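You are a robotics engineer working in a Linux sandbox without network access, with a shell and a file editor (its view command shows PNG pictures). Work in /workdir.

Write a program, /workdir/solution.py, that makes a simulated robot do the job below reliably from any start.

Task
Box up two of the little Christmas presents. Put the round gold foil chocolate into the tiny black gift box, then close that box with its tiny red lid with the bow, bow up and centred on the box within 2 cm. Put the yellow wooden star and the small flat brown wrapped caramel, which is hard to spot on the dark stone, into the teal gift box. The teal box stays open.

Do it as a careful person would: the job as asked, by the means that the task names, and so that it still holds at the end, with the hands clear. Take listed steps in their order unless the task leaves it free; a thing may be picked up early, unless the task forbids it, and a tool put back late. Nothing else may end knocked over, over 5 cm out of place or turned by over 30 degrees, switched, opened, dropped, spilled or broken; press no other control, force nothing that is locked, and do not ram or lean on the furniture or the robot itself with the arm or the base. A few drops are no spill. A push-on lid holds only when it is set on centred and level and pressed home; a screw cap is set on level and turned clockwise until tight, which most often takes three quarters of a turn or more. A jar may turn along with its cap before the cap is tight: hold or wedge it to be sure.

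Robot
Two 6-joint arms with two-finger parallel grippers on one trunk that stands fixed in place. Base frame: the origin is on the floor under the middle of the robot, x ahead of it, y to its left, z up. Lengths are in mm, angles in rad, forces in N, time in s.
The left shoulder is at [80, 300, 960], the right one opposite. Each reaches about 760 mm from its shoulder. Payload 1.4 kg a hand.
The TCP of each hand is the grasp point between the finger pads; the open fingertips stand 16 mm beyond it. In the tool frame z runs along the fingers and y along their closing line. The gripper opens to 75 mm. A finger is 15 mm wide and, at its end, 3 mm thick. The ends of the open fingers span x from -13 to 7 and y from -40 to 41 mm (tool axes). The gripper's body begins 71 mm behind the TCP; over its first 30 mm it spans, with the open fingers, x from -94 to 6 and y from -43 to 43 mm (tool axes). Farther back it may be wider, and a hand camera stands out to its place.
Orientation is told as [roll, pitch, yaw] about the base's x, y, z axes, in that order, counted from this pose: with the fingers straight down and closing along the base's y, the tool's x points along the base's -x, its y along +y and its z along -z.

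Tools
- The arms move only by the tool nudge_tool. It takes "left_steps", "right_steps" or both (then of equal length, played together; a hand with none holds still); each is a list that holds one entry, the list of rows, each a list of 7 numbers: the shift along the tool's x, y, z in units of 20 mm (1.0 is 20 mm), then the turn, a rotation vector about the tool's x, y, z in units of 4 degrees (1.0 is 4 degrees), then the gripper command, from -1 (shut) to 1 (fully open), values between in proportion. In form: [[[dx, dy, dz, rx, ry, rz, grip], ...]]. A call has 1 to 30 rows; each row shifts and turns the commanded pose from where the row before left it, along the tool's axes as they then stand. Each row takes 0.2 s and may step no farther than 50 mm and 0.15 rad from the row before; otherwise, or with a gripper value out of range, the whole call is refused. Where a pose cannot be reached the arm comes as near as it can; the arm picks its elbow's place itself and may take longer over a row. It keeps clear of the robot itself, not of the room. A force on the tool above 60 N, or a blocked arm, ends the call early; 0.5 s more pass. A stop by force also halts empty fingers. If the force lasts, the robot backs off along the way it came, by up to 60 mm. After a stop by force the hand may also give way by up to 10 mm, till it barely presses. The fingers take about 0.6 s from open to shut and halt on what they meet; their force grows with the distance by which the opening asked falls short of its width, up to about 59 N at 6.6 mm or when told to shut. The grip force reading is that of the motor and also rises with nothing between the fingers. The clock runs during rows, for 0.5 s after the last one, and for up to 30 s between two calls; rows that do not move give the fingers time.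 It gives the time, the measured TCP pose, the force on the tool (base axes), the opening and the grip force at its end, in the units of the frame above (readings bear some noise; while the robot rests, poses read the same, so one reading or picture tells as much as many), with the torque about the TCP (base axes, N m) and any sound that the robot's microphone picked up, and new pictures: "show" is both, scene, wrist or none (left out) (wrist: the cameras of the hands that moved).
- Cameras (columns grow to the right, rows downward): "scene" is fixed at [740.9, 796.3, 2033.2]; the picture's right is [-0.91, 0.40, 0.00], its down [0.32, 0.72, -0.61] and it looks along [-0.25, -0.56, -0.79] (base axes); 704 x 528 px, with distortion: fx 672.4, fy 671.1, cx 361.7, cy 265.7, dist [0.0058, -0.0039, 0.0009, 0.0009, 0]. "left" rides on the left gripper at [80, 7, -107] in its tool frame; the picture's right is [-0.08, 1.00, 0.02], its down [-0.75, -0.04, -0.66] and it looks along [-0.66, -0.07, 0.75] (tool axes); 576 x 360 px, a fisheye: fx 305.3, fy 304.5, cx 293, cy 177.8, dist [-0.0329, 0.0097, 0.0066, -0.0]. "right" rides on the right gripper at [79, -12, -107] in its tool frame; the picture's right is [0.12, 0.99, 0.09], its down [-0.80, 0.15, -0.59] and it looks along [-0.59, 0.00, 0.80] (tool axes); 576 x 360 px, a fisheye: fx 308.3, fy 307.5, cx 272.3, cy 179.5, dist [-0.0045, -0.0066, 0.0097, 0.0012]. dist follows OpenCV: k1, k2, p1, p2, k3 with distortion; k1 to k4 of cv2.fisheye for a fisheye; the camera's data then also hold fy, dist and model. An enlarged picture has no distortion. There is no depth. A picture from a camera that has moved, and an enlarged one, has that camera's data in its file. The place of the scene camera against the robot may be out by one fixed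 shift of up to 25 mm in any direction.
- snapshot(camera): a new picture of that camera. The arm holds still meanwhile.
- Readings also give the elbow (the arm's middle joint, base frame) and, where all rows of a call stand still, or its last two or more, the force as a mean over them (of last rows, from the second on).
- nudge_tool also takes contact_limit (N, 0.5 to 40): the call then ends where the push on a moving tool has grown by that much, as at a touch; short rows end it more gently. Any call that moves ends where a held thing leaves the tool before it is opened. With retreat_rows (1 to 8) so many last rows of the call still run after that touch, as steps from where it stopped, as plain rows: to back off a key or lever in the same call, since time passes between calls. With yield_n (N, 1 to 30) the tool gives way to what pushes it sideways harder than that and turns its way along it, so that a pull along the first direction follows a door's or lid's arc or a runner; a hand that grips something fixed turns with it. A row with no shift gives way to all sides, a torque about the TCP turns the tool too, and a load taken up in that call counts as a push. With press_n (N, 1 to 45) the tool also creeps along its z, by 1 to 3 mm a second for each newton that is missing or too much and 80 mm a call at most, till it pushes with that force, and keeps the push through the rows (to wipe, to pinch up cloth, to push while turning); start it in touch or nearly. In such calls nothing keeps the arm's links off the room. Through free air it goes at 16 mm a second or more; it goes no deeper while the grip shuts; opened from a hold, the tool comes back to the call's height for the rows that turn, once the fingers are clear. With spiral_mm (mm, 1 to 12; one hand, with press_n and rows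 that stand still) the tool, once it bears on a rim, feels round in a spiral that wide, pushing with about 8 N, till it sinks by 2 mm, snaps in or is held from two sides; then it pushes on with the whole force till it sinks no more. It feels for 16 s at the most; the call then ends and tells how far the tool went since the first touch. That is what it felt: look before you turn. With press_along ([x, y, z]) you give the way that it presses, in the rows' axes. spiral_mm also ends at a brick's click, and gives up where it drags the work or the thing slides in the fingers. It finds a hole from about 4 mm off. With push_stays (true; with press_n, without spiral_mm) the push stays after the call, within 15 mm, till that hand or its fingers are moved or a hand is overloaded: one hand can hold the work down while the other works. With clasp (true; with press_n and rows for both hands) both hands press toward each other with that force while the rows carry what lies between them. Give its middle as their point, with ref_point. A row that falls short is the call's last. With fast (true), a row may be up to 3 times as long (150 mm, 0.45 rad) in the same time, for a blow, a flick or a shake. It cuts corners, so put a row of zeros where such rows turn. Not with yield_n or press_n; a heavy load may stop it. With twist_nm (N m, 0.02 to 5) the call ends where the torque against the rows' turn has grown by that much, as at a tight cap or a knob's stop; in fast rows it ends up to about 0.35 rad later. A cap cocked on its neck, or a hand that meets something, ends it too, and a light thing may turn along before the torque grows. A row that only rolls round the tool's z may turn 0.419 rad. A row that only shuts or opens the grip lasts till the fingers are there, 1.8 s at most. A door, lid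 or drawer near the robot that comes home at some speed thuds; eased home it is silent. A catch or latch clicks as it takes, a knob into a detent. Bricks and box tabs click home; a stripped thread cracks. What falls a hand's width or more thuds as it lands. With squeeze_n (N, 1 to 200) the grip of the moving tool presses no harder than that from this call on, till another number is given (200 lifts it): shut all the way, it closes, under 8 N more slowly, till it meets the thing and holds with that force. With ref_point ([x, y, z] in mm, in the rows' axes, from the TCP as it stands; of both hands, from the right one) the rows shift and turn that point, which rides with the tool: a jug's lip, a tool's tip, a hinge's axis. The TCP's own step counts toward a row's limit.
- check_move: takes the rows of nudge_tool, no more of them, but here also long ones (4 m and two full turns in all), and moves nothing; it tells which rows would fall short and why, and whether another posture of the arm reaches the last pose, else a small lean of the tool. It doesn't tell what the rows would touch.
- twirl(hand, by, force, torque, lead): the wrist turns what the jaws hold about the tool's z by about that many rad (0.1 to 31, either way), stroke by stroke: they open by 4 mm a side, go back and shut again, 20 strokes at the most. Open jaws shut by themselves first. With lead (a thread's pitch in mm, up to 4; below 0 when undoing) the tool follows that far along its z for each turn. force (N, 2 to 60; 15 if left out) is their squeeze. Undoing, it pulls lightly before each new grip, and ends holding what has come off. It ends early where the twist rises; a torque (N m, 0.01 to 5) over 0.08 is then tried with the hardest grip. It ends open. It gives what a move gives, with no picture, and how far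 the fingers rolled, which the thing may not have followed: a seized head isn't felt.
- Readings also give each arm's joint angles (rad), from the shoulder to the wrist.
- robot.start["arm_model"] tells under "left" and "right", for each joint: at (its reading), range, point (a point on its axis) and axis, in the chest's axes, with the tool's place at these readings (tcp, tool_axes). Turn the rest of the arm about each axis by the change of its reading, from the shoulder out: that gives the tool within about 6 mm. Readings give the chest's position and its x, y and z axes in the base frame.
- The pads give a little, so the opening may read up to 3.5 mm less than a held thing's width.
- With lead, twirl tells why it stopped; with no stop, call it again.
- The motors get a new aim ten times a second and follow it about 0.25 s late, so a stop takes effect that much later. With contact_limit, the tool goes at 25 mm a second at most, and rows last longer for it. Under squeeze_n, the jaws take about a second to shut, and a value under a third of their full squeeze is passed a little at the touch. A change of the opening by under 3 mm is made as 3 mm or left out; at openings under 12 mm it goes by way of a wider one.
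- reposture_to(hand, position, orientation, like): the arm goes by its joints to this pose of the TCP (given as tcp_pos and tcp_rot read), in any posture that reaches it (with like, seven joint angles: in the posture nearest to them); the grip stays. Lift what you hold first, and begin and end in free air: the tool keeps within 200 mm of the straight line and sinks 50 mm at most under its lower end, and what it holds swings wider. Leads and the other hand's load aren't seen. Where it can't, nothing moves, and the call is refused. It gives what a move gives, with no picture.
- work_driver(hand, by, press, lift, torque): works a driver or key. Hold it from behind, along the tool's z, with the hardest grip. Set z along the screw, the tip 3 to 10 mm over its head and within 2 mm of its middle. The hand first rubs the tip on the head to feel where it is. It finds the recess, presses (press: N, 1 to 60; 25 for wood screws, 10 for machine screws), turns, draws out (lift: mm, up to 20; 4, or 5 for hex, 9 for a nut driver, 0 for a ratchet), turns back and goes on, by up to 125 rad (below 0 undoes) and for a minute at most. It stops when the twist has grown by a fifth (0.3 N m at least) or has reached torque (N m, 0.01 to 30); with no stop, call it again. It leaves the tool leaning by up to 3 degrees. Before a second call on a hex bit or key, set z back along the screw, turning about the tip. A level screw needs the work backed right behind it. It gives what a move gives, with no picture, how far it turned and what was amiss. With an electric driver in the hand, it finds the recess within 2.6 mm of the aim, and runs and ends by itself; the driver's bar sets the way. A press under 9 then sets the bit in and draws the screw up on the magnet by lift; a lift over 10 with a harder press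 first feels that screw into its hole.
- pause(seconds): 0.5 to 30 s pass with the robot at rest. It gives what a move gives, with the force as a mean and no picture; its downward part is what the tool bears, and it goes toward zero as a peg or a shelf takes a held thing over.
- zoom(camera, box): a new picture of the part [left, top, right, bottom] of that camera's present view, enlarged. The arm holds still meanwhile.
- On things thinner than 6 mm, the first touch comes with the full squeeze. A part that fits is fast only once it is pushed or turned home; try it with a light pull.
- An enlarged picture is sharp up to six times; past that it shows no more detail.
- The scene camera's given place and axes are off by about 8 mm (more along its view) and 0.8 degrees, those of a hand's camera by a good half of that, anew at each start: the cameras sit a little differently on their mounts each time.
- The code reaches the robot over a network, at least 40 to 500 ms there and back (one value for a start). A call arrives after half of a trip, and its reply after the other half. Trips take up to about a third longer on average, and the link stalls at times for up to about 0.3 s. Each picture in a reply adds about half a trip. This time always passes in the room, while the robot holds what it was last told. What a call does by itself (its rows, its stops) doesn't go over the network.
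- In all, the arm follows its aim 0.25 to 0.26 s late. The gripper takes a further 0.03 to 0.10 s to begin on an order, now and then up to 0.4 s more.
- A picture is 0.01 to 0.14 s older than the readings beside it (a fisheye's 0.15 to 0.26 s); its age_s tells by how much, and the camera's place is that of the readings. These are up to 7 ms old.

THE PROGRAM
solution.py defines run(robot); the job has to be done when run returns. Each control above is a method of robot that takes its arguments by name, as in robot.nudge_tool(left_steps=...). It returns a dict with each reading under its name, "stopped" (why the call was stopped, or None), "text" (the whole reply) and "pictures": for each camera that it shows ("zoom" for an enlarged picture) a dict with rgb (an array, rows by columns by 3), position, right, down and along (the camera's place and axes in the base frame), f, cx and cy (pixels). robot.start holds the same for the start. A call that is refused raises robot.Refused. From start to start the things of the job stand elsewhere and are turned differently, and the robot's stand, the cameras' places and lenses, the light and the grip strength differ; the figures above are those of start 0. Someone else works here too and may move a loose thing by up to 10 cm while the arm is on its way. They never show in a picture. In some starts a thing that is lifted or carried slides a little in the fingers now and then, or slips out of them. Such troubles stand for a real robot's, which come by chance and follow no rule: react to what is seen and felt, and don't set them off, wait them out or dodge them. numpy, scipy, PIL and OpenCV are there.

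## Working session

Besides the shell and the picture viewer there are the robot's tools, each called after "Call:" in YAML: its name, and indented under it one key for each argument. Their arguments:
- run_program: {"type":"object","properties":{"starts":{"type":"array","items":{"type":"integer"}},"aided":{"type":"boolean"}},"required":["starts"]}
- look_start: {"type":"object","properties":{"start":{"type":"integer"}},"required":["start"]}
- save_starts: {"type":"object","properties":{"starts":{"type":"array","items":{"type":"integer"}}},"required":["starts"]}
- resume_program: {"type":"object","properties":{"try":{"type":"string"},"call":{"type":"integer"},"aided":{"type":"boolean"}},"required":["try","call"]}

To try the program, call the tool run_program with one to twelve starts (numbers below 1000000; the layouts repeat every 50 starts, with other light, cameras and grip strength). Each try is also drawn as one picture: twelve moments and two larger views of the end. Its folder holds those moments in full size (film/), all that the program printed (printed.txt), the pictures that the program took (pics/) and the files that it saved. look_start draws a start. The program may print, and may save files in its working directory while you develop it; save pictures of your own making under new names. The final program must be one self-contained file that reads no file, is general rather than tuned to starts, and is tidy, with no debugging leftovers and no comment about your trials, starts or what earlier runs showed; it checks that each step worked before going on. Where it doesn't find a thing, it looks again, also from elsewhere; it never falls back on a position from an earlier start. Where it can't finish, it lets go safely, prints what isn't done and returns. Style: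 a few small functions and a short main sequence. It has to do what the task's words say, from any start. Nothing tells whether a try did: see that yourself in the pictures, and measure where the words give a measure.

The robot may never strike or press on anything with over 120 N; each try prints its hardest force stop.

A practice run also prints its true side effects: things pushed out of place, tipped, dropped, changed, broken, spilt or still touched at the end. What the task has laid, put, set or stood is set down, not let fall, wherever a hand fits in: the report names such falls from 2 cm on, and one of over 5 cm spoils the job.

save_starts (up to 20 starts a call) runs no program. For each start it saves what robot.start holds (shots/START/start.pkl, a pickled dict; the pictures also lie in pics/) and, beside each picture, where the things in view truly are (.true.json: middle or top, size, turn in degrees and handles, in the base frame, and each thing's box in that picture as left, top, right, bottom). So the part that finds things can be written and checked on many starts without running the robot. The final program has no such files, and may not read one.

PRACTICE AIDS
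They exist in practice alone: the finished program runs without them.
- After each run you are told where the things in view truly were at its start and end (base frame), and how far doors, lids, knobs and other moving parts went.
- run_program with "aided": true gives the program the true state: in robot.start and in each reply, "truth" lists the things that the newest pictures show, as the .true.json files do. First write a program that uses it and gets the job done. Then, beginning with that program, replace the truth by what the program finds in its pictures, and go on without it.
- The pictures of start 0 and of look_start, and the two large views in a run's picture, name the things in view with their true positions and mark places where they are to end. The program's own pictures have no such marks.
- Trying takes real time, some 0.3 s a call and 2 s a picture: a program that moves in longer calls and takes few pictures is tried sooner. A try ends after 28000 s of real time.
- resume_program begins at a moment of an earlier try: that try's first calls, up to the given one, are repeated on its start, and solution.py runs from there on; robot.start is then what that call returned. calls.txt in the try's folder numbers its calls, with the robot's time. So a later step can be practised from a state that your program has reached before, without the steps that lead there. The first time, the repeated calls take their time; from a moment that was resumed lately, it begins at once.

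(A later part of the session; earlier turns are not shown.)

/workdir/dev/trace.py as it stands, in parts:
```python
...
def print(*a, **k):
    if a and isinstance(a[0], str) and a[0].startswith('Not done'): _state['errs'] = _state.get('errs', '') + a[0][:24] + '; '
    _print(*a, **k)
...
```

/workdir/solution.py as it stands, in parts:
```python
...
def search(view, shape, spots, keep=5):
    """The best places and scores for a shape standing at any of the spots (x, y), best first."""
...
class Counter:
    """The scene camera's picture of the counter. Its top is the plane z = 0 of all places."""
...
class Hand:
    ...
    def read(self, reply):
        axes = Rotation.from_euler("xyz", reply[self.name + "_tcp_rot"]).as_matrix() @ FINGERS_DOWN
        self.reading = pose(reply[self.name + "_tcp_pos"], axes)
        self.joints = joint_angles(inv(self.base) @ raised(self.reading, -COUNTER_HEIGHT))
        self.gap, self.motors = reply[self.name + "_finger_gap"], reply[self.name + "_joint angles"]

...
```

```bash
cd /workdir && sed -n 520,1010p solution.py
```

```text
def on_map(layer, points):
    """The values of a map, one cell to the millimetre, under some points."""
    cells = np.clip(points[..., :2] - MAP_CORNER + 0.5, 0, MAP_SIZE - 1).astype(np.int32)
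    return layer[cells[..., 1], cells[..., 0]]


def bare_stone(view, matched):
    """A map of the empty counter: the areas between clear edges that lie in its middle or hold matched grain."""
    plan = replace(view, rgb=cv2.blur(view.rgb, (3, 3))).from_above(MAP_CORNER, MAP_SIZE, 1)
    tone = cv2.GaussianBlur(np.log(cv2.medianBlur(plan, 7) + np.float32(20)), (0, 0), 1)
    slope = cv2.morphologyEx(3 * tone - 2 * tone.mean(2, keepdims=True), cv2.MORPH_GRADIENT, disc(2)).max(2)
    count, edges, stats, _ = cv2.connectedComponentsWithStats(np.uint8(slope > 0.14))
    clear = (ndimage.maximum(slope, edges, range(count)) > 0.28) & (stats[:, cv2.CC_STAT_AREA] > 120)
    count, areas = cv2.connectedComponents(cv2.erode(np.uint8(~clear[edges] & plan.all(2)), disc(5)))
    shares = np.bincount(on_map(areas, grid(range(520, 720, 4), range(-200, 200, 4))), minlength=count + 1)
    kept = np.bincount(on_map(areas, matched), minlength=count + 1) > 12
    kept[[0, 1 + shares[1:].argmax()]] = False, True
    return cv2.dilate(np.uint8(kept[areas]), disc(5))


class Counter:
    """The scene camera's picture of the counter. Its top is the plane z = 0 of all places."""

    def __init__(self, robot):
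        self.robot, self.matched = robot, np.zeros((0, 3))
        camera = View.of(robot.start["pictures"]["scene"])
        self.view = View(camera.rgb.repeat(4, 0).repeat(4, 1), np.diag([4, 4, 1]) @ camera.lens,
                         raised(camera.place, -COUNTER_HEIGHT))
        self.photograph()

    def photograph(self):
        """Piece a sharp picture of the working area together from enlarged tiles."""
        rgb = np.zeros_like(self.view.rgb)
        tile = np.array(rgb.shape[1::-1]) // 16
        area = self.view.project(grid(np.arange(330, 830, 10), np.arange(-560, 541, 10), [0]))
        for corner in grid(range(4), range(4)):
            if np.all(area // (4 * tile) == corner, 1).sum() > 15:
                box = np.r_[corner * tile, (corner + 1) * tile].tolist()
                part = View.of(self.robot.zoom(camera="scene", box=box)["pictures"]["zoom"])
                to_whole = self.view.lens @ inv(part.lens) @ [[1, 0, -2], [0, 1, -2], [0, 0, 1]]
                cv2.warpAffine(cv2.copyMakeBorder(part.rgb, 2, 2, 2, 2, cv2.BORDER_REPLICATE), to_whole[:2],
                               rgb.shape[1::-1], rgb, cv2.INTER_LINEAR, cv2.BORDER_TRANSPARENT)
        self.adopt(replace(self.view, rgb=rgb))

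    def close_up(self, points):
        """A new enlarged view of the surroundings of some points."""
        half = np.array([88, 66])
        middle = np.clip(self.view.project(points).mean(0) // 4, half, np.array(self.view.rgb.shape[1::-1]) // 4 - half)
        picture = self.robot.zoom(camera="scene", box=np.r_[middle - half, middle + half].astype(int).tolist())
        return replace(View.of(picture["pictures"]["zoom"]), place=self.view.place)

    def adopt(self, view):
        self.view, self.stone, self.bare = view, grain(view, MAP_CORNER, MAP_SIZE), bare_stone(view, self.matched)

    def front(self):
        """How far ahead the counter begins."""
        return MAP_CORNER[0] + np.percentile(self.bare[460:860].argmax(1), 20)

    def extend(self, view):
        """Add the grain that a hand's camera sees nearby and the scene camera does not."""
        below = np.int32((view.place[:2, 3] - MAP_CORNER) / GRAIN_CELL)
        near = cv2.circle(np.zeros_like(self.stone), below, 420, 1, -1)
        self.stone = np.where(self.stone == 0, near * grain(view, MAP_CORNER, MAP_SIZE), self.stone)

    def track(self, view):
        """Register a hand's camera whose place is roughly known."""
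        return register(view, self.stone, (16, 5), 2) or register(view, self.stone, (50, 14, 5), 3)

    def recognise(self, view):
        """Register a hand's camera that may be far off, by trying many tilts of it."""
        best, most = None, 28
        for tilt in sorted(grid([0, 1, -1, 2, -2], [0, 1, -1], [0, 1.5, -1.5]), key=norm):
            fix = register(view.moved(np.r_[0, 0, 0, 0.07 * view.place[:3, :3] @ tilt]), self.stone, (80, 14, 5), 25)
            if fix and len(fix[1]) > most:
                best, most = fix, len(fix[1])
            if most > 60:
                break
        return best

    def level(self, fixes):
        """Correct the scene camera's tilt, so that it lays the grain out as the hands' registered views do."""
        middle = pose((550, 0, 0))

        def tilted(angles):
            return self.view.seen_from(middle @ turn("x", angles[0]) @ turn("y", angles[1]) @ inv(middle))

        def misfit(x):
            gaps = [view.moved(step).ground(pixels) - tilted(x).ground(self.view.project(points))
                    for (view, points, pixels), step in zip(fixes, x[2:].reshape(-1, 6))]
            return np.r_[np.vstack(gaps).ravel(), 5 * x[:2]]
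        best = least_squares(misfit, np.zeros(2 + 6 * len(fixes)), loss="soft_l1", f_scale=0.15, x_scale="jac")
        self.matched = np.vstack([points for _, points, _ in fixes])
        self.adopt(tilted(best.x))

    def islands(self, shape):
        """The spots where something of about this shape's size stands, with bare stone around it."""
        rim = disc(shape.radius + 22) - np.pad(disc(shape.radius + 14), 8)
        around = cv2.filter2D(np.float32(self.bare), -1, rim / rim.sum(), borderType=cv2.BORDER_CONSTANT)
        spots = grid(range(340, 830, 3), range(-560, 560, 3), [shape.size[2] / 2])
        top = cv2.fillConvexPoly(0 * self.bare, cv2.convexHull(cv2.findNonZero(self.bare)), 1)
        spots = spots[on_map(top, spots) > 0]
        seen = self.view.ground(self.view.project(spots))
        return spots[(on_map(cv2.dilate(self.bare, disc(5)), seen) == 0) & (on_map(around, seen) > 0.2), :2]

    def standing_alone(self, shape, place):
        """What share of a thing's outline borders on bare stone."""
        judge = Contrast(self.view, shape, place, 10, 3.0)
        points, inward = judge.outline(place, 60)
        outside, inside = (on_map(self.bare, judge.view.ground(points + way * inward)) for way in (-7, 2))
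        return np.mean(outside > inside)

    def find(self, shape, others, last=None, background=None, misses=()):
        """The likeliest place of a thing on the counter, away from the others, or None.

        Out of sight, it stays at its last place. Each miss, where the fingers felt nothing, counts against a place.
        """
        view, spots = self.view.without(placed(others), margin=3), self.islands(shape)

        def merit(found):
            place, score = found
            return (score + 0.4 * self.standing_alone(shape, place) + 0.15 * shape.glossy * crinkles(view, shape, place)
                    - overlap(shape, place, others) - 0.1 * sum(apart(place, miss) < 25 for miss in misses))
        if last is not None and view.sees(carry(last, shape.skin)).mean() < 0.8:
            place, score = fit([view], shape, view.at_height(last, 0), SLIDE[:2], leash=20)
            return place if score > shape.sure + 0.15 else view.at_height(last, 0)
        spots = spots[view.sees(np.insert(spots, 2, shape.size[2] / 2, 1))]
        seen = [(place, score) for place, score in search(view, shape, spots, 20 if shape.glossy else 7)
                if score > shape.sure and is_new(background, view, shape, place)]
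        if last is not None:
            again = fit([view], shape, view.at_height(last, 0))
            seen += [again] if again[1] > 0.7 * shape.sure else []
        if seen and shape.glossy:    # a glint can hide one of its ends
            best = max(seen, key=merit)[0]
            slid = [fit([view], shape, best @ pose((along, 0, 0)), leash=30) for along in (-20, 20)]
            seen += [(place, score - 0.06) for place, score in slid]
        return max(seen, key=merit)[0] if seen else None

    def clutter(self, places):
        """A map of how high the things that are no part of the job can be, judged by their outlines."""
        view = self.view.without([carry(place, shape.corners) for shape, place in places.items()], margin=45)
        front = ndimage.minimum_filter1d(np.where(self.bare.any(1), self.bare.argmax(1), MAP_SIZE[0]), 121)
        covered = np.uint8((self.bare == 0) & (np.arange(MAP_SIZE[0]) > front[:, None] + 15))
        unknown = covered * view.from_above(MAP_CORNER, MAP_SIZE, 1).all(2)
        heights = np.float32(18) * cv2.morphologyEx(unknown, cv2.MORPH_OPEN, disc(6))
        column = cv2.morphologyEx(unknown, cv2.MORPH_OPEN, disc(25))
        for height in range(10, 190, 10):
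            spread = view.place[2, 3] / (view.place[2, 3] - height)
            shadow = np.c_[spread * np.eye(2), (1 - spread) * (view.place[:2, 3] - MAP_CORNER)]
            column &= cv2.warpAffine(covered, shadow, covered.shape[::-1], flags=cv2.WARP_INVERSE_MAP, borderValue=1)
            heights[column > 0] = height + 10
        return heights


# ---------------------------------------------------------------- the hands

class Hand:
    """One arm. It learns from its camera where its fingers truly are."""

    def __init__(self, robot, name):
        self.robot, self.name, self.side = robot, name, 1 if name == "left" else -1
        self.base = pose((60, 300 * self.side, 960 - COUNTER_HEIGHT))
        self.errors, self.fixes, self.mount = np.zeros(9), [], pose()
        self.opening = FULL_GAP
        self.load, self.hold, self.width = None, pose(), 0.0    # what it carries, where, and how wide unsqueezed
        self.read(robot.start)
        self.aim = self.joints

    def read(self, reply):
        axes = Rotation.from_euler("xyz", reply[self.name + "_tcp_rot"]).as_matrix() @ FINGERS_DOWN
        self.reading = pose(reply[self.name + "_tcp_pos"], axes)
        self.joints = joint_angles(inv(self.base) @ raised(self.reading, -COUNTER_HEIGHT))
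        self.gap, self.motors = reply[self.name + "_finger_gap"], reply[self.name + "_joint angles"]

    def place_at(self, joints, errors=None):
        errors = self.errors if errors is None else errors
        return pose(errors[6:]) @ self.base @ tool_pose(joints + errors[:6])

    def joints_for(self, place):
        tool = inv(pose(self.errors[6:]) @ self.base) @ place
        return joint_angles(tool, JOINT_RANGE[0, 2] + self.errors[2]) - self.errors[:6]

    @property
    def place(self):
        return self.place_at(self.joints)

    def bearing(self, point):
        return np.arctan2(point[1] - self.base[1, 3], point[0] - self.base[0, 3])

    def posture(self, x, outward, z, lean=0.0, roll=0.0):
        """Joint angles for a place on this arm's side, with the fingers leaning away from the arm."""
        y = outward * self.side
        place = upright(x, y, self.bearing((x, y)), z)
        return self.joints_for(place @ turn("y", np.pi - lean) @ turn("z", roll * self.side))

    def lifted(self, joints, height):
        """The same posture, swung up about the shoulder until the fingers are that much higher."""
        reach = norm(tool_pose(joints)[..., :2, 3], axis=-1) - SHOULDER_OUT
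        return joints - np.multiply.outer(height / reach, np.eye(6)[1])

    def above(self, place, height):
        joints = self.joints_for(place)
        return self.place_at(self.lifted(joints, height)) @ inv(self.place_at(joints)) @ place

    def strain(self, places):
        """A cost for nearing the joints' limits at some places; infinite beyond them."""
        joints = self.joints_for(places)
        room = np.minimum(joints - JOINT_RANGE[0], JOINT_RANGE[1] - joints) - JOINT_SPARE
        return np.where(room.min(-1) > 0, np.maximum(1 - room / 0.3, 0)**2 @ (3, 3, 6, 3, 3, 3), np.inf)

    def send(self, aims, **options):
        """Move the aim through joint angles, one row for each."""
        while len(aims):
            batch = aims[:30]
            tools = tool_pose(np.vstack([self.aim, batch]))
            rows = [[*step[:3] / 20, *np.degrees(step[3:]) / 4, 2 * self.opening / FULL_GAP - 1]
                    for step in step_between(pose(), inv(tools[:-1]) @ tools[1:])]
            reply = self.robot.nudge_tool(**{self.name + "_steps": [np.array(rows).tolist()]}, **options)
            self.read(reply)
            behind = norm((tool_pose(batch[-1]) - tool_pose(self.joints))[:3, 3])
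            stop = reply["stopped"] or ("it falls short" if behind > 60 else None)
            done = 1 + norm(batch - self.joints, axis=1).argmin() if stop else len(batch)
            self.aim, aims = self.joints if stop else batch[-1], aims[done:]
            if stop and "left the tool" not in stop:    # also told when a thing only settles, so the camera decides
                self.renew_aim()
                raise Setback(f"the {self.name} arm stopped: {stop}")

    def follow(self, path, stride=30):
        """Go through a list of joint angles, by about `stride` mm a row at most."""
        aims = [self.aim]
        for joints in np.clip(path, *JOINT_RANGE):
            course = tool_pose(np.linspace(aims[-1], joints, 11))
            steps = step_between(course[:-1], course[1:]) * np.repeat([1, 290], 3)
            length = 10 * norm(steps.reshape(-1, 3), axis=1).max()
            aims += list(np.linspace(aims[-1], joints, 2 + int(length / stride))[1:])
        self.send(np.array(aims[1:] + aims[-1:]))

    def steer(self, goal):
        """Move the aim by as much as the fingers are off a place nearby."""
        swung = self.above(self.place, goal[2, 3] - self.place[2, 3])
        if norm(step_between(swung, goal)[3:]) < 0.02:
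            goal = pose(goal[:3, 3], swung[:3, :3])
        self.follow([self.joints_for(shifted(self.place_at(self.aim), step_between(self.place, goal)))], stride=7)

    def renew_aim(self):
        """Tell the arm its aim outright, since a stop or a row that fell short leaves it with another one."""
        reading = raised(self.base @ tool_pose(self.aim), COUNTER_HEIGHT)
        angles = Rotation.from_matrix(reading[:3, :3] @ FINGERS_DOWN).as_euler("xyz")
        self.read(self.robot.reposture_to(hand=self.name, position=reading[:3, 3].tolist(), orientation=angles.tolist(),
                                          like=list(self.motors)))

    def grip(self, opening, **options):
        self.opening = min(opening, FULL_GAP)
        self.send(self.aim[None], **options)

    def let_go(self, room):
        self.grip(max(self.gap, self.width) + room)

    def glance(self):
        """The hand camera's view, placed in the tool frame."""
        view = View.of(self.robot.zoom(camera=self.name, box=WRIST_BOX)["pictures"]["zoom"])
        return view.seen_from(self.mount @ inv(self.reading))

    def find_fingers(self):
        """Correct the camera's place on its bracket by where it sees the open fingers against several backgrounds."""
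        shifts = np.zeros((5, 3))
        for shift, roll in zip(shifts, np.linspace(-0.7, 0, 5)):
            self.follow([self.posture(*PARKED, roll=roll)])
            glance = self.glance()
            for _ in range(3):
                shift += mount_error(glance.seen_from(pose(shift)), self.gap)
        likely = shifts[norm(shifts, axis=1) < 22]
        self.mount = pose(np.median(likely, 0)) if len(likely) else pose()

    def learn(self, joints, place):
        """Refit the arm's errors to the places found so far, trusting the newest most."""
        self.fixes = [fix for fix in self.fixes if norm(fix[0] - joints) > 0.12] + [(joints, place)]
        angles, places = map(np.array, zip(*self.fixes))
        doubt = np.r_[2 + norm(angles[:-1] - joints, axis=1), 0.15]

        def misfit(errors):
            steps = step_between(self.place_at(angles, errors), places)
            return np.r_[(steps * MM_PER_STEP / doubt[:, None]).ravel(), errors / ARM_ERRORS]
        self.errors = least_squares(misfit, self.errors, x_scale=ARM_ERRORS).x


def mount_error(view, gap):
    """The shift of a hand's camera that puts its lines of sight through both dark fingertips."""
    rows, offsets = [], []
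    for tip in grid([-3], [-gap / 2 - 1, gap / 2 + 1], [16]):
        wide, narrow = view.around(tip, 24, 0.125), view.around(tip, 9, 0.125)
        drawn = cv2.GaussianBlur(np.float32(narrow.silhouette(finger_parts(gap), pose())), (0, 0), 3)
        likeness = cv2.matchTemplate(np.nan_to_num(wide.rgb.sum(2)), drawn, cv2.TM_CCOEFF_NORMED)
        ray = wide.place[:3, :3] @ inv(wide.lens) @ np.r_[cv2.minMaxLoc(likeness)[2] + narrow.lens[:2, 2], 1]
        rows.append(np.cross(np.eye(3), ray))
        offsets.append(rows[-1] @ (tip - view.place[:3, 3]))
    return np.linalg.lstsq(np.vstack(rows), np.concatenate(offsets), rcond=None)[0]


def oversize(fixes):
    """By what factor the places found for the hands are too far apart for the arms' joint angles."""
    spread = np.r_[0.03, 0.02, ARM_ERRORS[:6], ARM_ERRORS]

    def misfit(x):
        errors = {"left": np.r_[x[2:8], x[14:]], "right": x[8:]}
        steps = [step_between(turn("z", x[1]) @ hand.place_at(joints, errors[hand.name]), shrunk(place, 1 + x[0]))
                 for hand, joints, place in fixes]
        return np.r_[np.ravel(steps * MM_PER_STEP), x / spread]
    return 1 + least_squares(misfit, np.zeros(len(spread)), x_scale=spread).x[0]


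# ---------------------------------------------------------------- planning

class Terrain:
    """Maps of the heights on the counter, widened by safety margins."""

    def __init__(self, clutter, places, box=None):
        layers = {shape: self.draw(shape, place, clutter.shape) for shape, place in places.items()}
        self.tight = cv2.dilate(np.max([0 * clutter, *layers.values()], 0), disc(2))
        self.loose = cv2.dilate(self.tight, disc(4))
        around = np.max([clutter, *(layers[shape] for shape in layers if shape is not box)], 0)
        self.near, self.wide = cv2.dilate(around, disc(5)), cv2.dilate(around, disc(12))
        self.travel = cv2.dilate(clutter, disc(22))

    @staticmethod
    def draw(shape, place, size):
        layer = np.zeros(size, np.float32)
        for part in shape.walls or shape.parts:
            corners = carry(place, part)
            outline = cv2.convexHull(np.int32(16 * (corners[:, :2] - MAP_CORNER)))
            cv2.fillConvexPoly(layer, outline, corners[:, 2].max(), shift=4)
        return layer

    def crowding(self, tools, gaps):
        """A cost for how close a hand comes to things it has no business with."""
        near, wide = (np.sqrt(np.maximum(hand_depth(layer, tools, gaps), 0)) for layer in (self.near, self.wide))
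        return near + 0.3 * wide


def depth(layer, places, points):
    """How far points that ride on each of the places reach below a map of heights."""
    points = carry(places, points)
    return np.max(on_map(layer, points) - points[..., 2], -1)


def batches(size, *arrays):
    """Arrays of equal length piece by piece, which keeps the memory for work on them small."""
    return zip(*(np.array_split(array, 1 + len(array) // size) for array in arrays))


def hand_depth(layer, tools, gaps):
    return np.concatenate([depth(layer, some, hand_points(gap)) for some, gap in batches(300, tools, gaps)])


def grasps_of(thing):
    """Tool poses in a thing's frame with the fingertips just off the counter, their widths and their costs."""
    choice = grid(range(len(thing.grips)), LEANS, SLANTS)
    (x, y, yaw, widths), lean, slant = np.array(thing.grips)[choice[:, 0].astype(int)].T, choice[:, 1], choice[:, 2]
    tools = upright(x, y, yaw) @ turn("x", slant * thing.slant) @ turn("y", np.pi - lean) @ pose(-PAD)
    tools[:, 2, 3] += TIP_HEIGHT / (1 + abs(slant)) - carry(tools, hand_points(widths))[..., 2].min(1)
    fine = carry(tools, FINGER * (1, 0, 1))[..., 2].min(1) < thing.waist
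    return tools[fine], widths[fine], (((lean - 0.3) / 0.5)**2 + slant**2)[fine]


def reach_costs(hand, terrain, places, grasps, widths):
    """For each place (rows) and grasp, the cost of taking a thing up or setting it down there."""
    tools = places[:, None] @ grasps
    costs = hand.strain(tools)
    able = np.isfinite(costs)
    gaps = np.broadcast_to(widths + GRASP_ROOM, able.shape)[able]
    blocked = hand_depth(terrain.tight, tools[able], gaps) > 4
    costs[able] += np.where(blocked, np.inf, terrain.crowding(tools[able], gaps))
    return costs


def least_reach_costs(hands, terrain, thing, places):
    """For each place, the cost of the best grasp of a thing that lies there."""
    return np.min([np.min(reach_costs(hand, terrain, places, grasps, widths) + awkward, 1)
                   for hand in hands for grasps, widths, awkward in batches(200, *grasps_of(thing))], 0)


def seats_for(hand, terrain, thing, box, box_place):
    """Poses in which a thing touches down in or on a box, how far it then settles, and their costs."""
    def tilted(x, y, z, yaw, tilt):
        outward = hand.bearing(box_place[:3, 3]) - heading(box_place)
        return box_place @ turn("z", outward) @ upright(x, y, 0, z) @ turn("y", -tilt) @ turn("z", yaw - outward)
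    if thing is LID:
        yaw, tilt = grid([0, np.pi], [0, 0.1, 0.2, 0.3]).T
        return tilted(0, 0, box.size[2] + 18 * tilt, yaw, tilt), 0 * tilt, 25 * tilt
    shifts = ([0, 7, -7, -13, -19], [0, -7, 7]) if box is TEAL_BOX else ([0], [0])
    x, y, yaw, tilt = grid(*shifts, np.arange(24) * np.pi / 12, [0, -0.25, 0.25, 0.5, 0.63, 0.75, 0.85, 0.95]).T
    seats = tilted(x, y, 0, yaw, tilt) @ pose((0, 0, -thing.size[2] / 2))
    heights = depth(terrain.tight, seats, thing.skin)
    seats[:, 2, 3] += heights
    fits = heights < box.size[2] - 8
    costs = (tilt / 0.3)**2 + np.hypot(x, y) / 20 + 2 * (depth(terrain.loose, seats, thing.skin) > 20)
    return seats[fits], (heights - heights.min())[fits], costs[fits]


def seat_costs(hand, terrain, thing, seating, grasps, widths):
    """For each seat (rows) and grasp, its cost and the tool's pose at which the fingers let go."""
    seats, settles, awkward = seating
    tools = seats[:, None] @ grasps
    able = np.isfinite(hand.strain(tools))
    rows, columns = np.nonzero(able)
    gaps = widths[columns] + thing.slack
    lifts = np.maximum(hand_depth(terrain.tight, tools[able], gaps), 0) * (thing is not LID)
    tools[rows, columns, 2, 3] += lifts
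    falls, costs = lifts + settles[rows], np.full(able.shape, np.inf)
    costs[able] = np.interp(falls, *FALL_COSTS, right=np.inf) + awkward[rows] + hand.strain(tools[able])
    costs[costs > costs.min(0, initial=np.inf) + 3] = np.inf
    rows, columns = np.nonzero(np.isfinite(costs))
    costs[rows, columns] += terrain.crowding(tools[rows, columns], widths[columns] + thing.slack)
    return costs, tools


def least_seat_costs(hand, terrain, thing, box, box_place, grasps, widths):
    """For each grasp, the cost of its best seat."""
    seating = seats_for(hand, terrain, thing, box, box_place)
    return np.concatenate([seat_costs(hand, terrain, thing, seating, *batch)[0].min(0, initial=np.inf)
                           for batch in batches(40, grasps, widths)])


def staging_places(hand, counter, terrain, thing, origin):
    """Free places, well in from the edge, where a hand can leave a thing for the other or grasp it anew."""
    free = cv2.morphologyEx(counter.bare, cv2.MORPH_CLOSE, disc(6)) & (terrain.near == 0)
    spots = grid(range(380, 720, 5), range(-300, 301, 5))
    room = on_map(cv2.distanceTransform(free, cv2.DIST_L2, 5), spots) - thing.radius
    costs, chosen = np.where(room > 5, 3 * np.maximum(40 - room, 0), np.inf), []
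    own, other = (norm(spots - hand.base[:2, 3] * (1, side), axis=1) for side in (1, -1))
    for reach in 3 * [np.maximum(own, other)] + [own]:
        if np.isfinite(costs.min()):
            chosen.append(spots[np.argmin(reach + costs)])
            costs[norm(spots - chosen[-1], axis=1) <= 35] = np.inf
    yaws = heading(origin) - hand.bearing(origin[:3, 3]) + np.arange(-thing.period / 2, thing.period / 2, 0.2)
    return np.reshape([upright(*spot, hand.bearing(spot) + yaw) for spot in chosen for yaw in yaws], (-1, 4, 4))


def plan_drag(hands, counter, terrain, thing, place, bearable):
    """For a thing too far off to grasp well: a hand, and the poses between which one fingertip draws it nearer."""
    grasps, _, awkward = grasps_of(thing)
    hand = min(hands, key=lambda hand: apart(hand.base, place))
    outward = upright(*place[:2, 3], hand.bearing(place[:3, 3]))
    inward = pose(-DRAG_LENGTH * outward[:3, 0])
    far = apart(hand.base, place) > 560 and np.min([one.strain(place @ grasps) + awkward for one in hands]) > bearable
    room = on_map(counter.bare, carry(outward, grid(-thing.radius - DRAG_LENGTH - np.arange(20), [0], [0]))).any()
    if not (far and room) or depth(terrain.tight, inward @ place, thing.skin) > 1:
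        return None
    behind = [16] if thing.size[1] < 30 else []    # the fingertip can hook a narrow thing
    beyond, lean, side = grid([*behind, 5, 0, -thing.radius / 3], np.radians([55, 60, 65]), [-1, 1]).T
    height = thing.size[2] - np.maximum(4, 0.65 * beyond)
    tools = (outward @ upright(beyond, 0, 0, height) @ turn("y", np.pi - lean) @ turn("z", -side * np.pi / 2)
             @ upright(0, -side * (DRAG_GAP / 2 + 3), 0, -16))
    gaps = np.full(len(tools), DRAG_GAP)
    costs = hand.strain(tools) + terrain.crowding(tools, gaps) - beyond
    for stroke_end in (tools, inward @ tools):
        costs[hand_depth(terrain.tight, stroke_end, gaps) > 0] = np.inf
    return (hand, tools[costs.argmin()], inward @ tools[costs.argmin()]) if np.isfinite(costs.min()) else None


def fingertip_stroke(hand, others, everything, points):
    """The cost of the best way to run a fingertip along points, with the hand and its first and last pose."""
    yaw, lean, roll = grid([-0.6, -0.3, 0, 0.3, 0.6], np.radians([15, 30, 45, 55, 65]), np.arange(-2, 3) * np.pi / 4).T
    tips = (turn("z", hand.bearing(points[0]) + yaw) @ turn("y", np.pi - lean) @ turn("z", roll)
            @ upright(0, np.copysign(DRAG_GAP / 2 + 3, roll), 0, -16))
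    widths = np.full(len(tips), DRAG_GAP - GRASP_ROOM)
    costs = (reach_costs(hand, everything, pose(points[:1]), tips, widths)[0]
             + reach_costs(hand, others, pose(points[1:]), tips, widths).max(0))
    return costs.min(), (hand, *(pose(points[[0, -1]]) @ tips[costs.argmin()]))


def plan_shove(hands, counter, terrain, thing, place):
    """For a thing that is hemmed in: a hand, and the poses between which one fingertip pushes it into the open."""
    others, everything = terrain(thing), terrain()
    yaws, lengths = grid(np.arange(12) * np.pi / 6, [DRAG_LENGTH, 2 * DRAG_LENGTH]).T
    ways = upright(*place[:2, 3], heading(place) + yaws)
    goals = ways @ upright(lengths, 0, -yaws)
    beyond = ways @ upright(lengths + thing.radius + 15, 0, 0)
    free = (depth(others.tight, goals, 0.7 * thing.skin) < 1) & (on_map(counter.bare, beyond[:, :3, 3]) > 0)
    onward = least_reach_costs(hands, others, thing, goals) + lengths / 15
    best, least = None, np.inf
    for i in np.flatnonzero(free & np.isfinite(onward)):
        skin = carry(inv(ways[i]) @ place, thing.skin)
        along = skin[abs(skin[:, 1]) < 12, 0].min() + np.linspace(-14, lengths[i], 12)
        for hand in hands:
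            cost, stroke = fingertip_stroke(hand, others, everything, carry(ways[i], grid(along, [0], [8])))
            if cost + onward[i] < least:
                best, least = stroke, cost + onward[i]
    return best


def plan_topple(hands, counter, terrain, place):
```

```bash
cd /workdir && sed -n 1010,1500p solution.py
```

```text
def plan_topple(hands, counter, terrain, place):
    """For a star that stands on edge: a hand, and the poses between which a fingertip tips it toward free stone."""
    grasps, _, awkward = grasps_of(STANDING_STAR)
    landing = grid([-30, 0, 30], range(20, 100, 5), [0])
    side = max((1, -1), key=lambda side: on_map(counter.bare, carry(place, side * landing)).sum())
    stroke = place @ upright(0, [0, side * DRAG_LENGTH], 0)
    widths = np.full(len(grasps), DRAG_GAP - GRASP_ROOM)
    for height in (46, 58):
        ends = raised(stroke, height)
        costs = awkward + [reach_costs(hand, terrain, ends, grasps, widths).sum(0) for hand in hands]
        if np.isfinite(costs.min()):
            hand, grasp = np.unravel_index(costs.argmin(), costs.shape)
            return hands[hand], *(ends @ grasps[grasp])
    raise Setback("no hand can lay the standing star flat")


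def plan_move(hands, counter, terrain, thing, box, places):
    """A thing's best next move, if any: hand, grasp, width, and a staging place unless it goes straight to the box."""
    grasps, widths, awkward = grasps_of(thing)
    at_thing, at_box = terrain(thing), terrain(thing, box)
    stages = np.concatenate([staging_places(hand, counter, at_thing, thing, places[thing]) for hand in hands])
    on_counter = np.concatenate([[places[thing]], stages])
    reach = np.array([np.hstack([reach_costs(hand, at_thing, on_counter, *batch)
                                 for batch in batches(200, grasps, widths)]) for hand in hands])
    seat = np.array([[least_seat_costs(hand, at_box, thing, box, places[box], grasps, widths)] for hand in hands])
    ways, stage = seat, reach[:, 1:]
    for _ in range(2):    # each round allows for one more stop on the way
        onward = np.min(stage + awkward + ways.min(1, keepdims=True), (0, 2)) + STAGING_COST
        ways = np.concatenate([seat, stage + onward[:, None]], 1)
    totals = reach[:, :1] + awkward + ways
    if not np.isfinite(totals.min()):
        return None
    hand, way, grasp = np.unravel_index(totals.argmin(), totals.shape)
    return hands[hand], grasps[grasp], widths[grasp], stages[way - 1] if way else None


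# ---------------------------------------------------------------- the job

class Bench:
    """The robot at its counter, with the places of the things as last seen."""

    def __init__(self, robot):
        self.robot, self.counter = robot, None
        self.hands = [Hand(robot, "left"), Hand(robot, "right")]
        self.places, self.half_hidden = {}, set()
        self.colours, self.backgrounds = {}, {}    # of each thing that has been felt: its colour, a view without it
        self.packed, self.regripped, self.doubted, self.misses = set(), set(), [], []
        self.moves, self.dead_ends = dict.fromkeys(BOX_OF, 0), []
        self.clutter = np.zeros(MAP_SIZE[::-1].astype(int), np.float32)

    def terrain(self, thing=None, box=None):
        return Terrain(self.clutter, {shape: place for shape, place in self.places.items() if shape is not thing}, box)

    # ---- moving

    def travel(self, hand, goal):
        """Go to some joint angles, rising over whatever is near the way. A load is kept as low as is safe."""
        terrain, berth = self.terrain(hand.load), 35 if hand.load else 90
        heights = np.maximum(terrain.travel, ndimage.maximum_filter(terrain.tight, 2 * berth + 1))
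        load = [carry(hand.hold, hand.load.skin)] if hand.load else []
        points = np.vstack([hand_points(FULL_GAP), hand_points(30), *load])
        path = np.linspace(hand.joints, goal, 2 + int(norm((goal - hand.joints) * (5, 5, 4, 3, 2, 1.5)) / 0.25))
        lifts = depth(heights, hand.place_at(path), points) + (18 if hand.load else 30)
        lifts = ndimage.maximum_filter1d(np.r_[max(lifts[0], 0), lifts[1:-1], max(lifts[-1], 0)], 3)
        lifts = np.max(lifts - 20 * abs(np.subtract.outer(*[np.arange(len(path))] * 2)), 1)
        hand.follow([*hand.lifted(path, lifts), goal], stride=30 if hand.load else 40)

    def hover(self, hand, tool, height):
        self.travel(hand, hand.lifted(hand.joints_for(tool), height))

    def rise(self, hand, height, stride=8):
        hand.follow([hand.lifted(hand.aim, height)], stride)

    def park(self, hand):
        if norm(hand.joints - hand.posture(*PARKED)) > 0.2:
            self.travel(hand, hand.posture(*PARKED))
            hand.renew_aim()

    def touch_down(self, hand, tool):
        """Ease down on a tool pose, but not far into what stops the hand before."""
        allowed = hand.place[2, 3] - tool[2, 3] + 16
        for _ in range(8):
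            height = hand.place[2, 3] - tool[2, 3]
            drop = min(height, 0.5 * height + 2, allowed)
            if drop < 1:
                break
            hand.steer(hand.above(tool, height - drop))
            allowed = min(allowed - drop, hand.place[2, 3] - tool[2, 3] + 5)

    def approach(self, hand, goal, gate, tolerance, target=None):
        """Line up by camera `gate` mm over the tool pose that goal() gives, then come down on it."""
        for above in (18, 10, 6, 3, 1, 0, 0, 0):
            hand.steer(hand.above(goal(), gate + above))
            view = self.look(hand, target)
            miss = apart(hand.place, hand.above(goal(), gate + above))
            if above <= 10 and (hand.place - goal())[2, 3] > gate + above + 22:
                raise Setback(f"something is in the way of the {hand.name} hand")
            if above <= 10 and miss < tolerance:
                break
        if target:
            self.confirm(hand, view, target)
        if miss > 3 * tolerance:
            raise Setback(f"the {hand.name} hand does not line up")
        self.touch_down(hand, goal())

    # ---- looking

    def look(self, hand, target=None):
        """Take a picture with a hand's camera. It tells the places of the hand, its load and a target."""
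        glance = hand.glance().without(finger_parts(hand.gap))
        if hand.load:
            self.inspect(hand, glance)
            glance = glance.without(hand.load.parts, hand.hold, 21)
        stone = glance.seen_from(hand.place).without(placed(self.places, hand.load), margin=21)
        fix = self.counter.track(stone)
        if fix:
            hand.learn(hand.joints, fix[0].place @ inv(glance.place))
            self.counter.extend(fix[0])
        elif target is TEAL_BOX:    # it hides the stone, and serves as the landmark instead
            seen, score = fit([glance.seen_from(hand.place)], target, self.places[target], SLIDE, (3.0, 1.2), leash=20)
            if score > 0.5:
                hand.learn(hand.joints, self.places[target] @ inv(seen) @ hand.place)
        view = glance.seen_from(hand.place)
        if target and not target.glossy:
            self.places[target] = self.refit(view, target)[0]
        return view

    def refit(self, view, shape, yaw=0.0, leash=20):
        """A thing's place and its score, from a hand's view together with the scene camera's."""
        overhead = self.counter.view.without(placed(self.places, shape, *self.packed), margin=3)
        ways = SLIDE[:2] if shape is CHOCOLATE else SLIDE_AND_TURN
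        return fit([overhead, view], shape, self.places[shape] @ turn("z", yaw), ways, leash=leash)

    def inspect(self, hand, glance):
        """See that the load is still between the fingers, and follow it if it has slid down."""
        thing = hand.load
        shape = thing.squashed(hand.hold[1, :3], hand.gap) if thing is LID else thing
        hold, score = fit([glance], shape, hand.hold, [np.r_[hand.place[2, :3] * (1, 0, 1), 0, 0, 0]])
        if not thing.glossy and score > max(0.5, showing([glance], shape, hand.hold) + 0.2):
            hand.hold = hold
        if hand.gap < 8 or thing is LID and area_of(self.colours[LID], glance, BOW, hand.hold) < 60:
            hand.load, hand.width = None, hand.width * (hand.gap > 8)
            raise Setback(f"the {thing.name} has left the fingers")
        if hand.gap < hand.width - thing.give - 20:    # set down aslant and from higher up, it lies flat again
            ahead = np.cross(hand.place[:3, 1], (0, 0, 1))
            aslant = shifted(hand.place, np.r_[0, 0, 0.75 * thing.radius, 0.5 * ahead])
            hand.hold, hand.width = inv(aslant) @ hand.place @ hand.hold, hand.gap
            raise Setback(f"the {thing.name} has turned on edge in the fingers")

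    def is_there(self, hand, view, shape):
        """Whether the hand's view, or else the scene camera, shows a thing where the last survey found it."""
        place, blocking = self.places[shape], finger_parts(hand.gap) + HOUSING
        found_again = any(apart(place, doubted) < 5 for doubted in self.doubted)
        if found_again if shape.glossy else showing([view], shape, place) > 0.4:
            return True
        if hand.load:
            blocking += placed({hand.load: hand.hold})
        now = self.counter.close_up(carry(place, shape.corners)).without(blocking, hand.place, 15)
        others = placed(self.places, shape, BOX_OF.get(shape))
        likeness = unchanged(self.counter.view.without(others, margin=3), now, shape, place)
        if likeness is not None:
            return likeness > 0.25
        if found_again or shape.glossy or shape is CHOCOLATE and crinkles(view, shape, place) > 2:
            return True
        return search(view, shape, place[:2, 3] + grid(*[np.arange(-12, 13, 3)] * 2), 1)[0][1] > 0.3

    def confirm(self, hand, view, shape):
        if not self.is_there(hand, view, shape):
            self.doubted.append(self.places[shape])
            self.lose(shape)
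            raise Setback(f"the {shape.name} is not where it was")

    def check(self, hand, shape):
        """See that a thing is at its place, and turned as it seemed: the scene camera errs if it is partly hidden."""
        view = self.look(hand)
        self.confirm(hand, view, shape)
        if shape in (BLACK_BOX, LID):
            fits = [self.refit(view, shape, yaw, leash=40) for yaw in np.arange(4) * shape.period / 4]
            place, score = max(fits, key=lambda found: found[1])
            if score > fits[0][1] + 0.1:
                self.places[shape] = place
                self.half_hidden.add(shape)
                raise Setback(f"the {shape.name} is turned another way than it seemed")

    def lose(self, shape):
        """Forget a thing's place, and until the next survey keep clear of where it may be."""
        middle = np.int32(self.places.pop(shape)[:2, 3] - MAP_CORNER)
        nearby = cv2.circle(np.zeros_like(self.clutter), middle, int(100 + shape.radius), shape.size[2], -1)
        self.clutter = np.maximum(self.clutter, nearby)

    def outlooks(self, hand):
        """Postures from which a hand's camera sees its side of the counter."""
        farther = np.clip(self.counter.front() - 375, 0, 110)
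        return [hand.posture(x + farther, y, 115, lean + farther / 350, roll) for x, y, lean, roll in OUTLOOKS]

    def calibrate(self):
        """Bring the scene camera, the hand cameras and the arms into one frame."""
        for hand in self.hands:
            x, y, _ = hand.place[:3, 3]
            hand.follow([hand.joints_for(pose((min(x, 300), y, 100), hand.place[:3, :3]))])
            hand.find_fingers()
        self.counter, shots = Counter(self.robot), []
        for hand in self.hands:
            for outlook in self.outlooks(hand):
                hand.follow([outlook], stride=40)
                shots.append((hand, hand.joints, hand.glance().without(finger_parts(hand.gap))))
            hand.follow([hand.posture(*PARKED)], stride=40)
        for _ in range(2):
            self.counter.level([fix for _, _, _, fix in self.locate(shots)])
        located = [entry[:3] for entry in self.locate(shots)]
        factor = oversize(located)
        self.counter.adopt(replace(self.counter.view, place=shrunk(self.counter.view.place, factor)))
        for hand, joints, place in 2 * located:
            hand.learn(joints, shrunk(place, factor))

    def locate(self, shots):
        """For each of the hands' pictures that matches the grain: hand, joint angles, place and match."""
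        located = []
        for hand, joints, glance in shots:
            fix = self.counter.recognise(glance.seen_from(hand.place_at(joints)))
            if fix:
                located.append((hand, joints, fix[0].place @ inv(glance.place), fix))
                hand.learn(*located[-1][1:3])
        if not all(hand.fixes for hand in self.hands):
            raise Setback("a hand's camera does not recognise the counter")
        return located

    def take_stock(self):
        """Find every thing in a new picture of the scene camera: on the counter or in its box."""
        last, self.places = self.places, {}
        self.counter.photograph()
        for shape in (TEAL_BOX, STAR, LID, BLACK_BOX, CHOCOLATE, CARAMEL):
            place = self.on_counter(shape, last.get(shape))
            if self.is_inside(shape, place, last.get(shape)):
                self.packed.add(shape)
                box = self.places.get(BOX_OF[shape])
                near = box is not None and shape in last and apart(last[shape], box) < 20
                place = last[shape] if near else box
            else:
                self.packed.discard(shape)
            if place is not None:
                self.places[shape] = place
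            if shape is BLACK_BOX:
                self.judge_lid()
        self.backgrounds.update(dict.fromkeys(self.packed, self.counter.view))

    def on_counter(self, shape, last):
        """The best match on the counter for a thing, given its last place."""
        view, tracked = self.counter.view, shape in self.colours and last is not None
        expected = None if shape in self.packed - {LID} else last
        place = self.counter.find(shape, self.places, expected, self.backgrounds.get(shape), self.misses)
        if place is None and tracked and shape is LID and area_of(self.colours[LID], view, BOW, last) > 800:
            return view.at_height(last, 0)    # its colour shows where its outline is lost against the room
        if shape in self.half_hidden and place is not None and last is not None and apart(place, last) < 20:
            return last    # as a hand's camera has shown it
        return place

    def is_inside(self, thing, place, last):
        """Whether a thing that has been handled is in its box; `place` is the best match on the counter."""
        box = BOX_OF.get(thing)
        if thing is LID or thing not in self.colours:
            return False
        if box not in self.places:
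            return thing in self.packed
        covered = box is BLACK_BOX and LID in self.places and self.places[LID][2, 3] > 10
        beside = place is not None and apart(place, self.places[box]) < box.radius + 100
        if thing in self.packed and (covered or not beside):
            return True
        view, mouth = self.counter.view, block(*box.size[:2] - 5, box.size[2], box.size[2])
        shown = area_of(self.colours[thing], view, mouth, self.places[box])
        if thing not in self.packed:    # it can only have dropped in, and its colour could be another thing's
            stayed = place is not None and last is not None and apart(place, last) < 20
            shown = 0 if stayed else min(shown, changed_area(self.backgrounds[thing], view, mouth, self.places[box]))
        return shown > 0.05 * np.prod(thing.size[:2])

    def judge_lid(self):
        """Note whether the lid lies on the black box, and whether it is centred on it."""
        if LID in self.places and BLACK_BOX in self.places:
            lid, box = self.counter.view.at_height(self.places[LID], BLACK_BOX.size[2]), self.places[BLACK_BOX]
            if apart(lid, box) < 2 * LID_OFF:
                self.places[LID] = lid
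            if apart(lid, box) < LID_OFF:
                self.packed.add(LID)

    def survey(self):
        for hand in self.hands:
            self.park(hand)
        self.take_stock()
        self.clutter = self.counter.clutter(self.places)

    def look_around(self, shape):
        """Seek a thing with all the cameras, wherever the scene camera does not see bare stone."""
        views = [self.counter.view]
        for hand in self.hands:
            for outlook in self.outlooks(hand):
                self.travel(hand, outlook)
                views.append(self.look(hand))
            self.park(hand)
        self.places.pop(shape, None)
        spots = grid(np.arange(self.counter.front() - 20, 780, 3), range(-600, 600, 3), [0])
        spots = spots[(on_map(self.counter.bare, spots) == 0) & (on_map(self.terrain().tight, spots) == 0)]
        views = [view.without(placed(self.places)) for view in views]
        place = best_sighting(views, shape, spots, self.backgrounds.get(shape), self.misses)
        if place is None:
            raise Setback(f"the {shape.name} is nowhere to be seen")
        self.places[shape] = place
        self.clutter = self.counter.clutter(self.places)

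    # ---- handling

    def pick(self, hand, thing, grasp, width):
        hand.opening, hand.width = min(width + GRASP_ROOM, FULL_GAP), width
        self.hover(hand, self.places[thing] @ grasp, 60)
        self.check(hand, thing)
        self.approach(hand, lambda: self.places[thing] @ grasp, thing.size[2], 2.0, thing)
        self.look(hand)
        place, hold = self.places[thing], inv(hand.place) @ self.places[thing]
        if (hand.place - place @ grasp)[2, 3] > 9:
            raise Setback(f"the fingers do not get down beside the {thing.name}")
        hand.grip(0, squeeze_n=thing.squeeze)
        if not thing.give or hand.gap > width - 4:
            self.rise(hand, 10, stride=1)    # frees fingertips that drag on the counter
        first_gap = hand.gap
        if thing.give:
            hand.grip(first_gap)    # or the fingers would go on working their way into a soft thing
        if not -9 - thing.give < first_gap - width < 9:
            self.misses.append(place)
            raise Setback(f"the fingers do not feel the {thing.name}")
        core = colours(self.counter.view, thing.corners * (0.5, 0.5, 1), place)
        self.colours.setdefault(thing, np.nanmedian(core, (0, 1)))
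        self.backgrounds[thing] = self.counter.view.without(thing.parts, place)
        self.half_hidden.discard(thing)
        hand.load, hand.width = thing, max(width, first_gap)
        hand.hold = pose((0, (inv(grasp) - hold)[1, 3], 0)) @ hold
        self.rise(hand, 35)
        self.look(hand)
        if hand.gap < first_gap - 0.15 and thing not in self.regripped | {LID}:
            self.regripped.add(thing)
            raise Setback(f"the {thing.name} is creeping out of the fingers")

    def drag(self, thing, hand, start, end):
        hand.opening = DRAG_GAP
        self.hover(hand, start, 60)
        self.check(hand, thing)
        self.approach(hand, lambda: start, 10, 2.0)
        hand.steer(end)
        self.rise(hand, 40)

    def topple_star(self):
        """Lay the star flat if it has landed on edge, and tell whether it had."""
        place = self.counter.find(STANDING_STAR, self.places, background=self.backgrounds[STAR])
        if place is not None:
            self.places[STANDING_STAR] = place
            self.drag(STANDING_STAR, *plan_topple(self.hands, self.counter, self.terrain(STANDING_STAR), place))
        return place is not None

    def release(self, hand, room, height):
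        """Open the fingers, note where the load lies, and rise clear of it."""
        thing, place = hand.load, hand.place @ hand.hold
        self.places[thing], hand.load = upright(*place[:2, 3], heading(place), place[2, 3] * (thing is LID)), None
        hand.let_go(room)
        self.rise(hand, height)

    def stage(self, hand, place):
        """Set the load down on the counter."""
        self.hover(hand, place @ inv(hand.hold), 40)
        self.look(hand)
        self.approach(hand, lambda: place @ inv(hand.hold), 5, 6.0)
        self.release(hand, max(GRASP_ROOM, hand.load.slack), 45)

    def best_seat(self, hand, box):
        """Where to let go of the load, in the frame of its box."""
        terrain = self.terrain(hand.load, box)
        seating = seats_for(hand, terrain, hand.load, box, self.places[box])
        costs, tools = seat_costs(hand, terrain, hand.load, seating, inv(hand.hold)[None], np.array([hand.width]))
        if not np.isfinite(costs).any():
            raise Setback(f"the {box.name} is out of reach")
        return inv(self.places[box]) @ tools[costs.argmin(), 0] @ hand.hold

    def seat(self, hand, box):
        """Set the load down in or on its box."""
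        thing, seat = hand.load, self.best_seat(hand, box)

        def goal():
            return self.places[box] @ seat @ inv(hand.hold)

        def gate():
            return max(box.size[2] + 5 - carry(seat, thing.skin)[:, 2].min(), 4)
        self.hover(hand, goal(), gate() + 35)
        self.check(hand, box)
        seat = self.best_seat(hand, box)
        self.approach(hand, goal, gate(), 1.5 if box is BLACK_BOX else 2.5, box)
        self.packed.add(thing)
        self.dead_ends.clear()    # it may have been in another thing's way
        self.backgrounds[box] = self.counter.view.without(box.parts, self.places[box])
        self.release(hand, thing.slack, gate() + 35)
        if thing is LID and fit([self.look(hand)], LID, self.places[LID])[1] < 0.3:
            self.lose(LID)

    def move(self, thing):
        """Bring a thing to its box, or to a place from where a hand can take it there."""
        box = BOX_OF[thing]
        if thing is STAR and thing in self.backgrounds and thing not in self.places and self.topple_star():
            return
        for shape in (thing, box):
            if shape not in self.places or (thing, shape) in self.dead_ends:
                self.look_around(shape)
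        bearable = 4 + 5 * self.moves[thing]    # an awkward grasp is better than dragging again and again
        drag = plan_drag(self.hands, self.counter, self.terrain(thing), thing, self.places[thing], bearable)
        if drag:
            return self.drag(thing, *drag)
        plan = plan_move(self.hands, self.counter, self.terrain, thing, box, self.places)
        if not plan:
            return self.unblock(thing)
        hand, grasp, width, stage = plan
        self.pick(hand, thing, grasp, width)
        if stage is None:
            self.seat(hand, box)
        else:
            self.stage(hand, stage)

    def unblock(self, thing):
        """With no way to move a thing, push it into the open; failing that, doubt where it or its box was seen."""
        place, box = self.places[thing], BOX_OF[thing]
        hemmed_in = np.isinf(least_reach_costs(self.hands, self.terrain(thing), thing, place[None])[0])
        shove = hemmed_in and plan_shove(self.hands, self.counter, self.terrain, thing, place)
        if shove:
            return self.drag(thing, *shove)
        suspect = thing if hemmed_in else box
        self.dead_ends.append((thing, suspect))
        self.misses.append(self.places[suspect])
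        raise Setback(f"no hand can bring the {thing.name} to the {box.name}")

    def set_aside(self, hand):
        """Put the load back where it came from, or on a nearer place that is still free."""
        thing, box, origin = hand.load, BOX_OF[hand.load], self.places[hand.load]
        self.counter.photograph()
        others = {shape: place for shape, place in self.places.items() if shape not in (thing, box)}
        box_place = self.counter.find(box, others, self.places.get(box))
        terrain = Terrain(self.clutter, others if box_place is None else {**others, box: box_place})
        places = np.concatenate([[origin], staging_places(hand, self.counter, terrain, thing, origin)])
        costs = reach_costs(hand, terrain, places, inv(hand.hold)[None], np.array([hand.width]))[:, 0]
        costs[0] = np.inf if depth(terrain.tight, origin, thing.skin) > 1 else min(costs[0], 10)
        costs += norm((places - hand.place @ hand.hold)[:, :2, 3], axis=1) / 10
        self.stage(hand, places[costs.argmin()])

    def recover(self):
        """Let go safely after a setback."""
        for hand in self.hands:
            for _ in range(2):
                if hand.load:
                    self.attempt(self.set_aside, hand)
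            hand.load = None
            if hand.place[2, 3] < 80:
                self.attempt(hand.let_go, GRASP_ROOM)
                self.attempt(self.rise, hand, 50)

    def attempt(self, step, *arguments):
        """Run a step and tell whether it went through."""
        try:
            step(*arguments)
        except (Setback, self.robot.Refused, ValueError, cv2.error) as setback:
            print("Setback:", setback)
            return False
        return True

    def next_thing(self):
        """The first thing that is not where it belongs and is still worth a try. The lid waits for the chocolate."""
        waiting = set() if CHOCOLATE in self.packed else {LID}
        waiting |= {end[0] for end in self.dead_ends if self.dead_ends.count(end) > 2}
        to_do = (thing for thing in BOX_OF if thing not in self.packed | waiting and self.moves[thing] < MOVES)
        return next(to_do, None)

    def advance(self, thing):
        """Move a thing once, and see what has come of it."""
        self.moves[thing] += 1
        if not self.attempt(self.move, thing):
            self.recover()
        self.attempt(self.survey)


def run(robot):
    bench = Bench(robot)
    if bench.attempt(bench.calibrate) and bench.attempt(bench.survey):
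        for thing in iter(bench.next_thing, None):
            bench.advance(thing)
    for thing, box in BOX_OF.items():
        if thing not in bench.packed:
            print(f"Not done: the {thing.name} is not {'on' if thing is LID else 'in'} the {box.name}.")
```

```bash
cd /workdir && cp -r dev/parts dev/parts_v085 && python3 - <<'E'
import ast,re,collections
s=open('solution.py').read()
t=ast.parse(s)
names=collections.Counter(re.findall(r'[A-Za-z_][A-Za-z_0-9]*',s))
for n in ast.walk(t):
    if isinstance(n,(ast.FunctionDef,ast.ClassDef)) and names[n.name]<2: print('unused def',n.name)
    if isinstance(n,ast.Name) and isinstance(n.ctx,ast.Store) and names[n.id]<2: print('unused name',n.id)
    if isinstance(n,ast.alias) and names[n.asname or n.name]<2: print('unused import',n.name)
for f in ast.walk(t):
    if isinstance(f,ast.FunctionDef):
        st={n.id for n in ast.walk(f) if isinstance(n,ast.Name) and isinstance(n.ctx,ast.Store)}|{a.arg for a in f.args.args}
        ld={n.id for n in ast.walk(f) if isinstance(n,ast.Name) and isinstance(n.ctx,ast.Load)}
        u=st-ld-{'_','self'}
        if u: print(f.name,u)
print(max(map(len,s.splitlines())))
print([l for l in s.splitlines() if re.search(r'truth|open\(|print\(|trial|debug',l)])
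E
```

```text
120
['            print("Setback:", setback)', '            print(f"Not done: the {thing.name} is not {\'on\' if thing is LID else \'in\'} the {box.name}.")']
```

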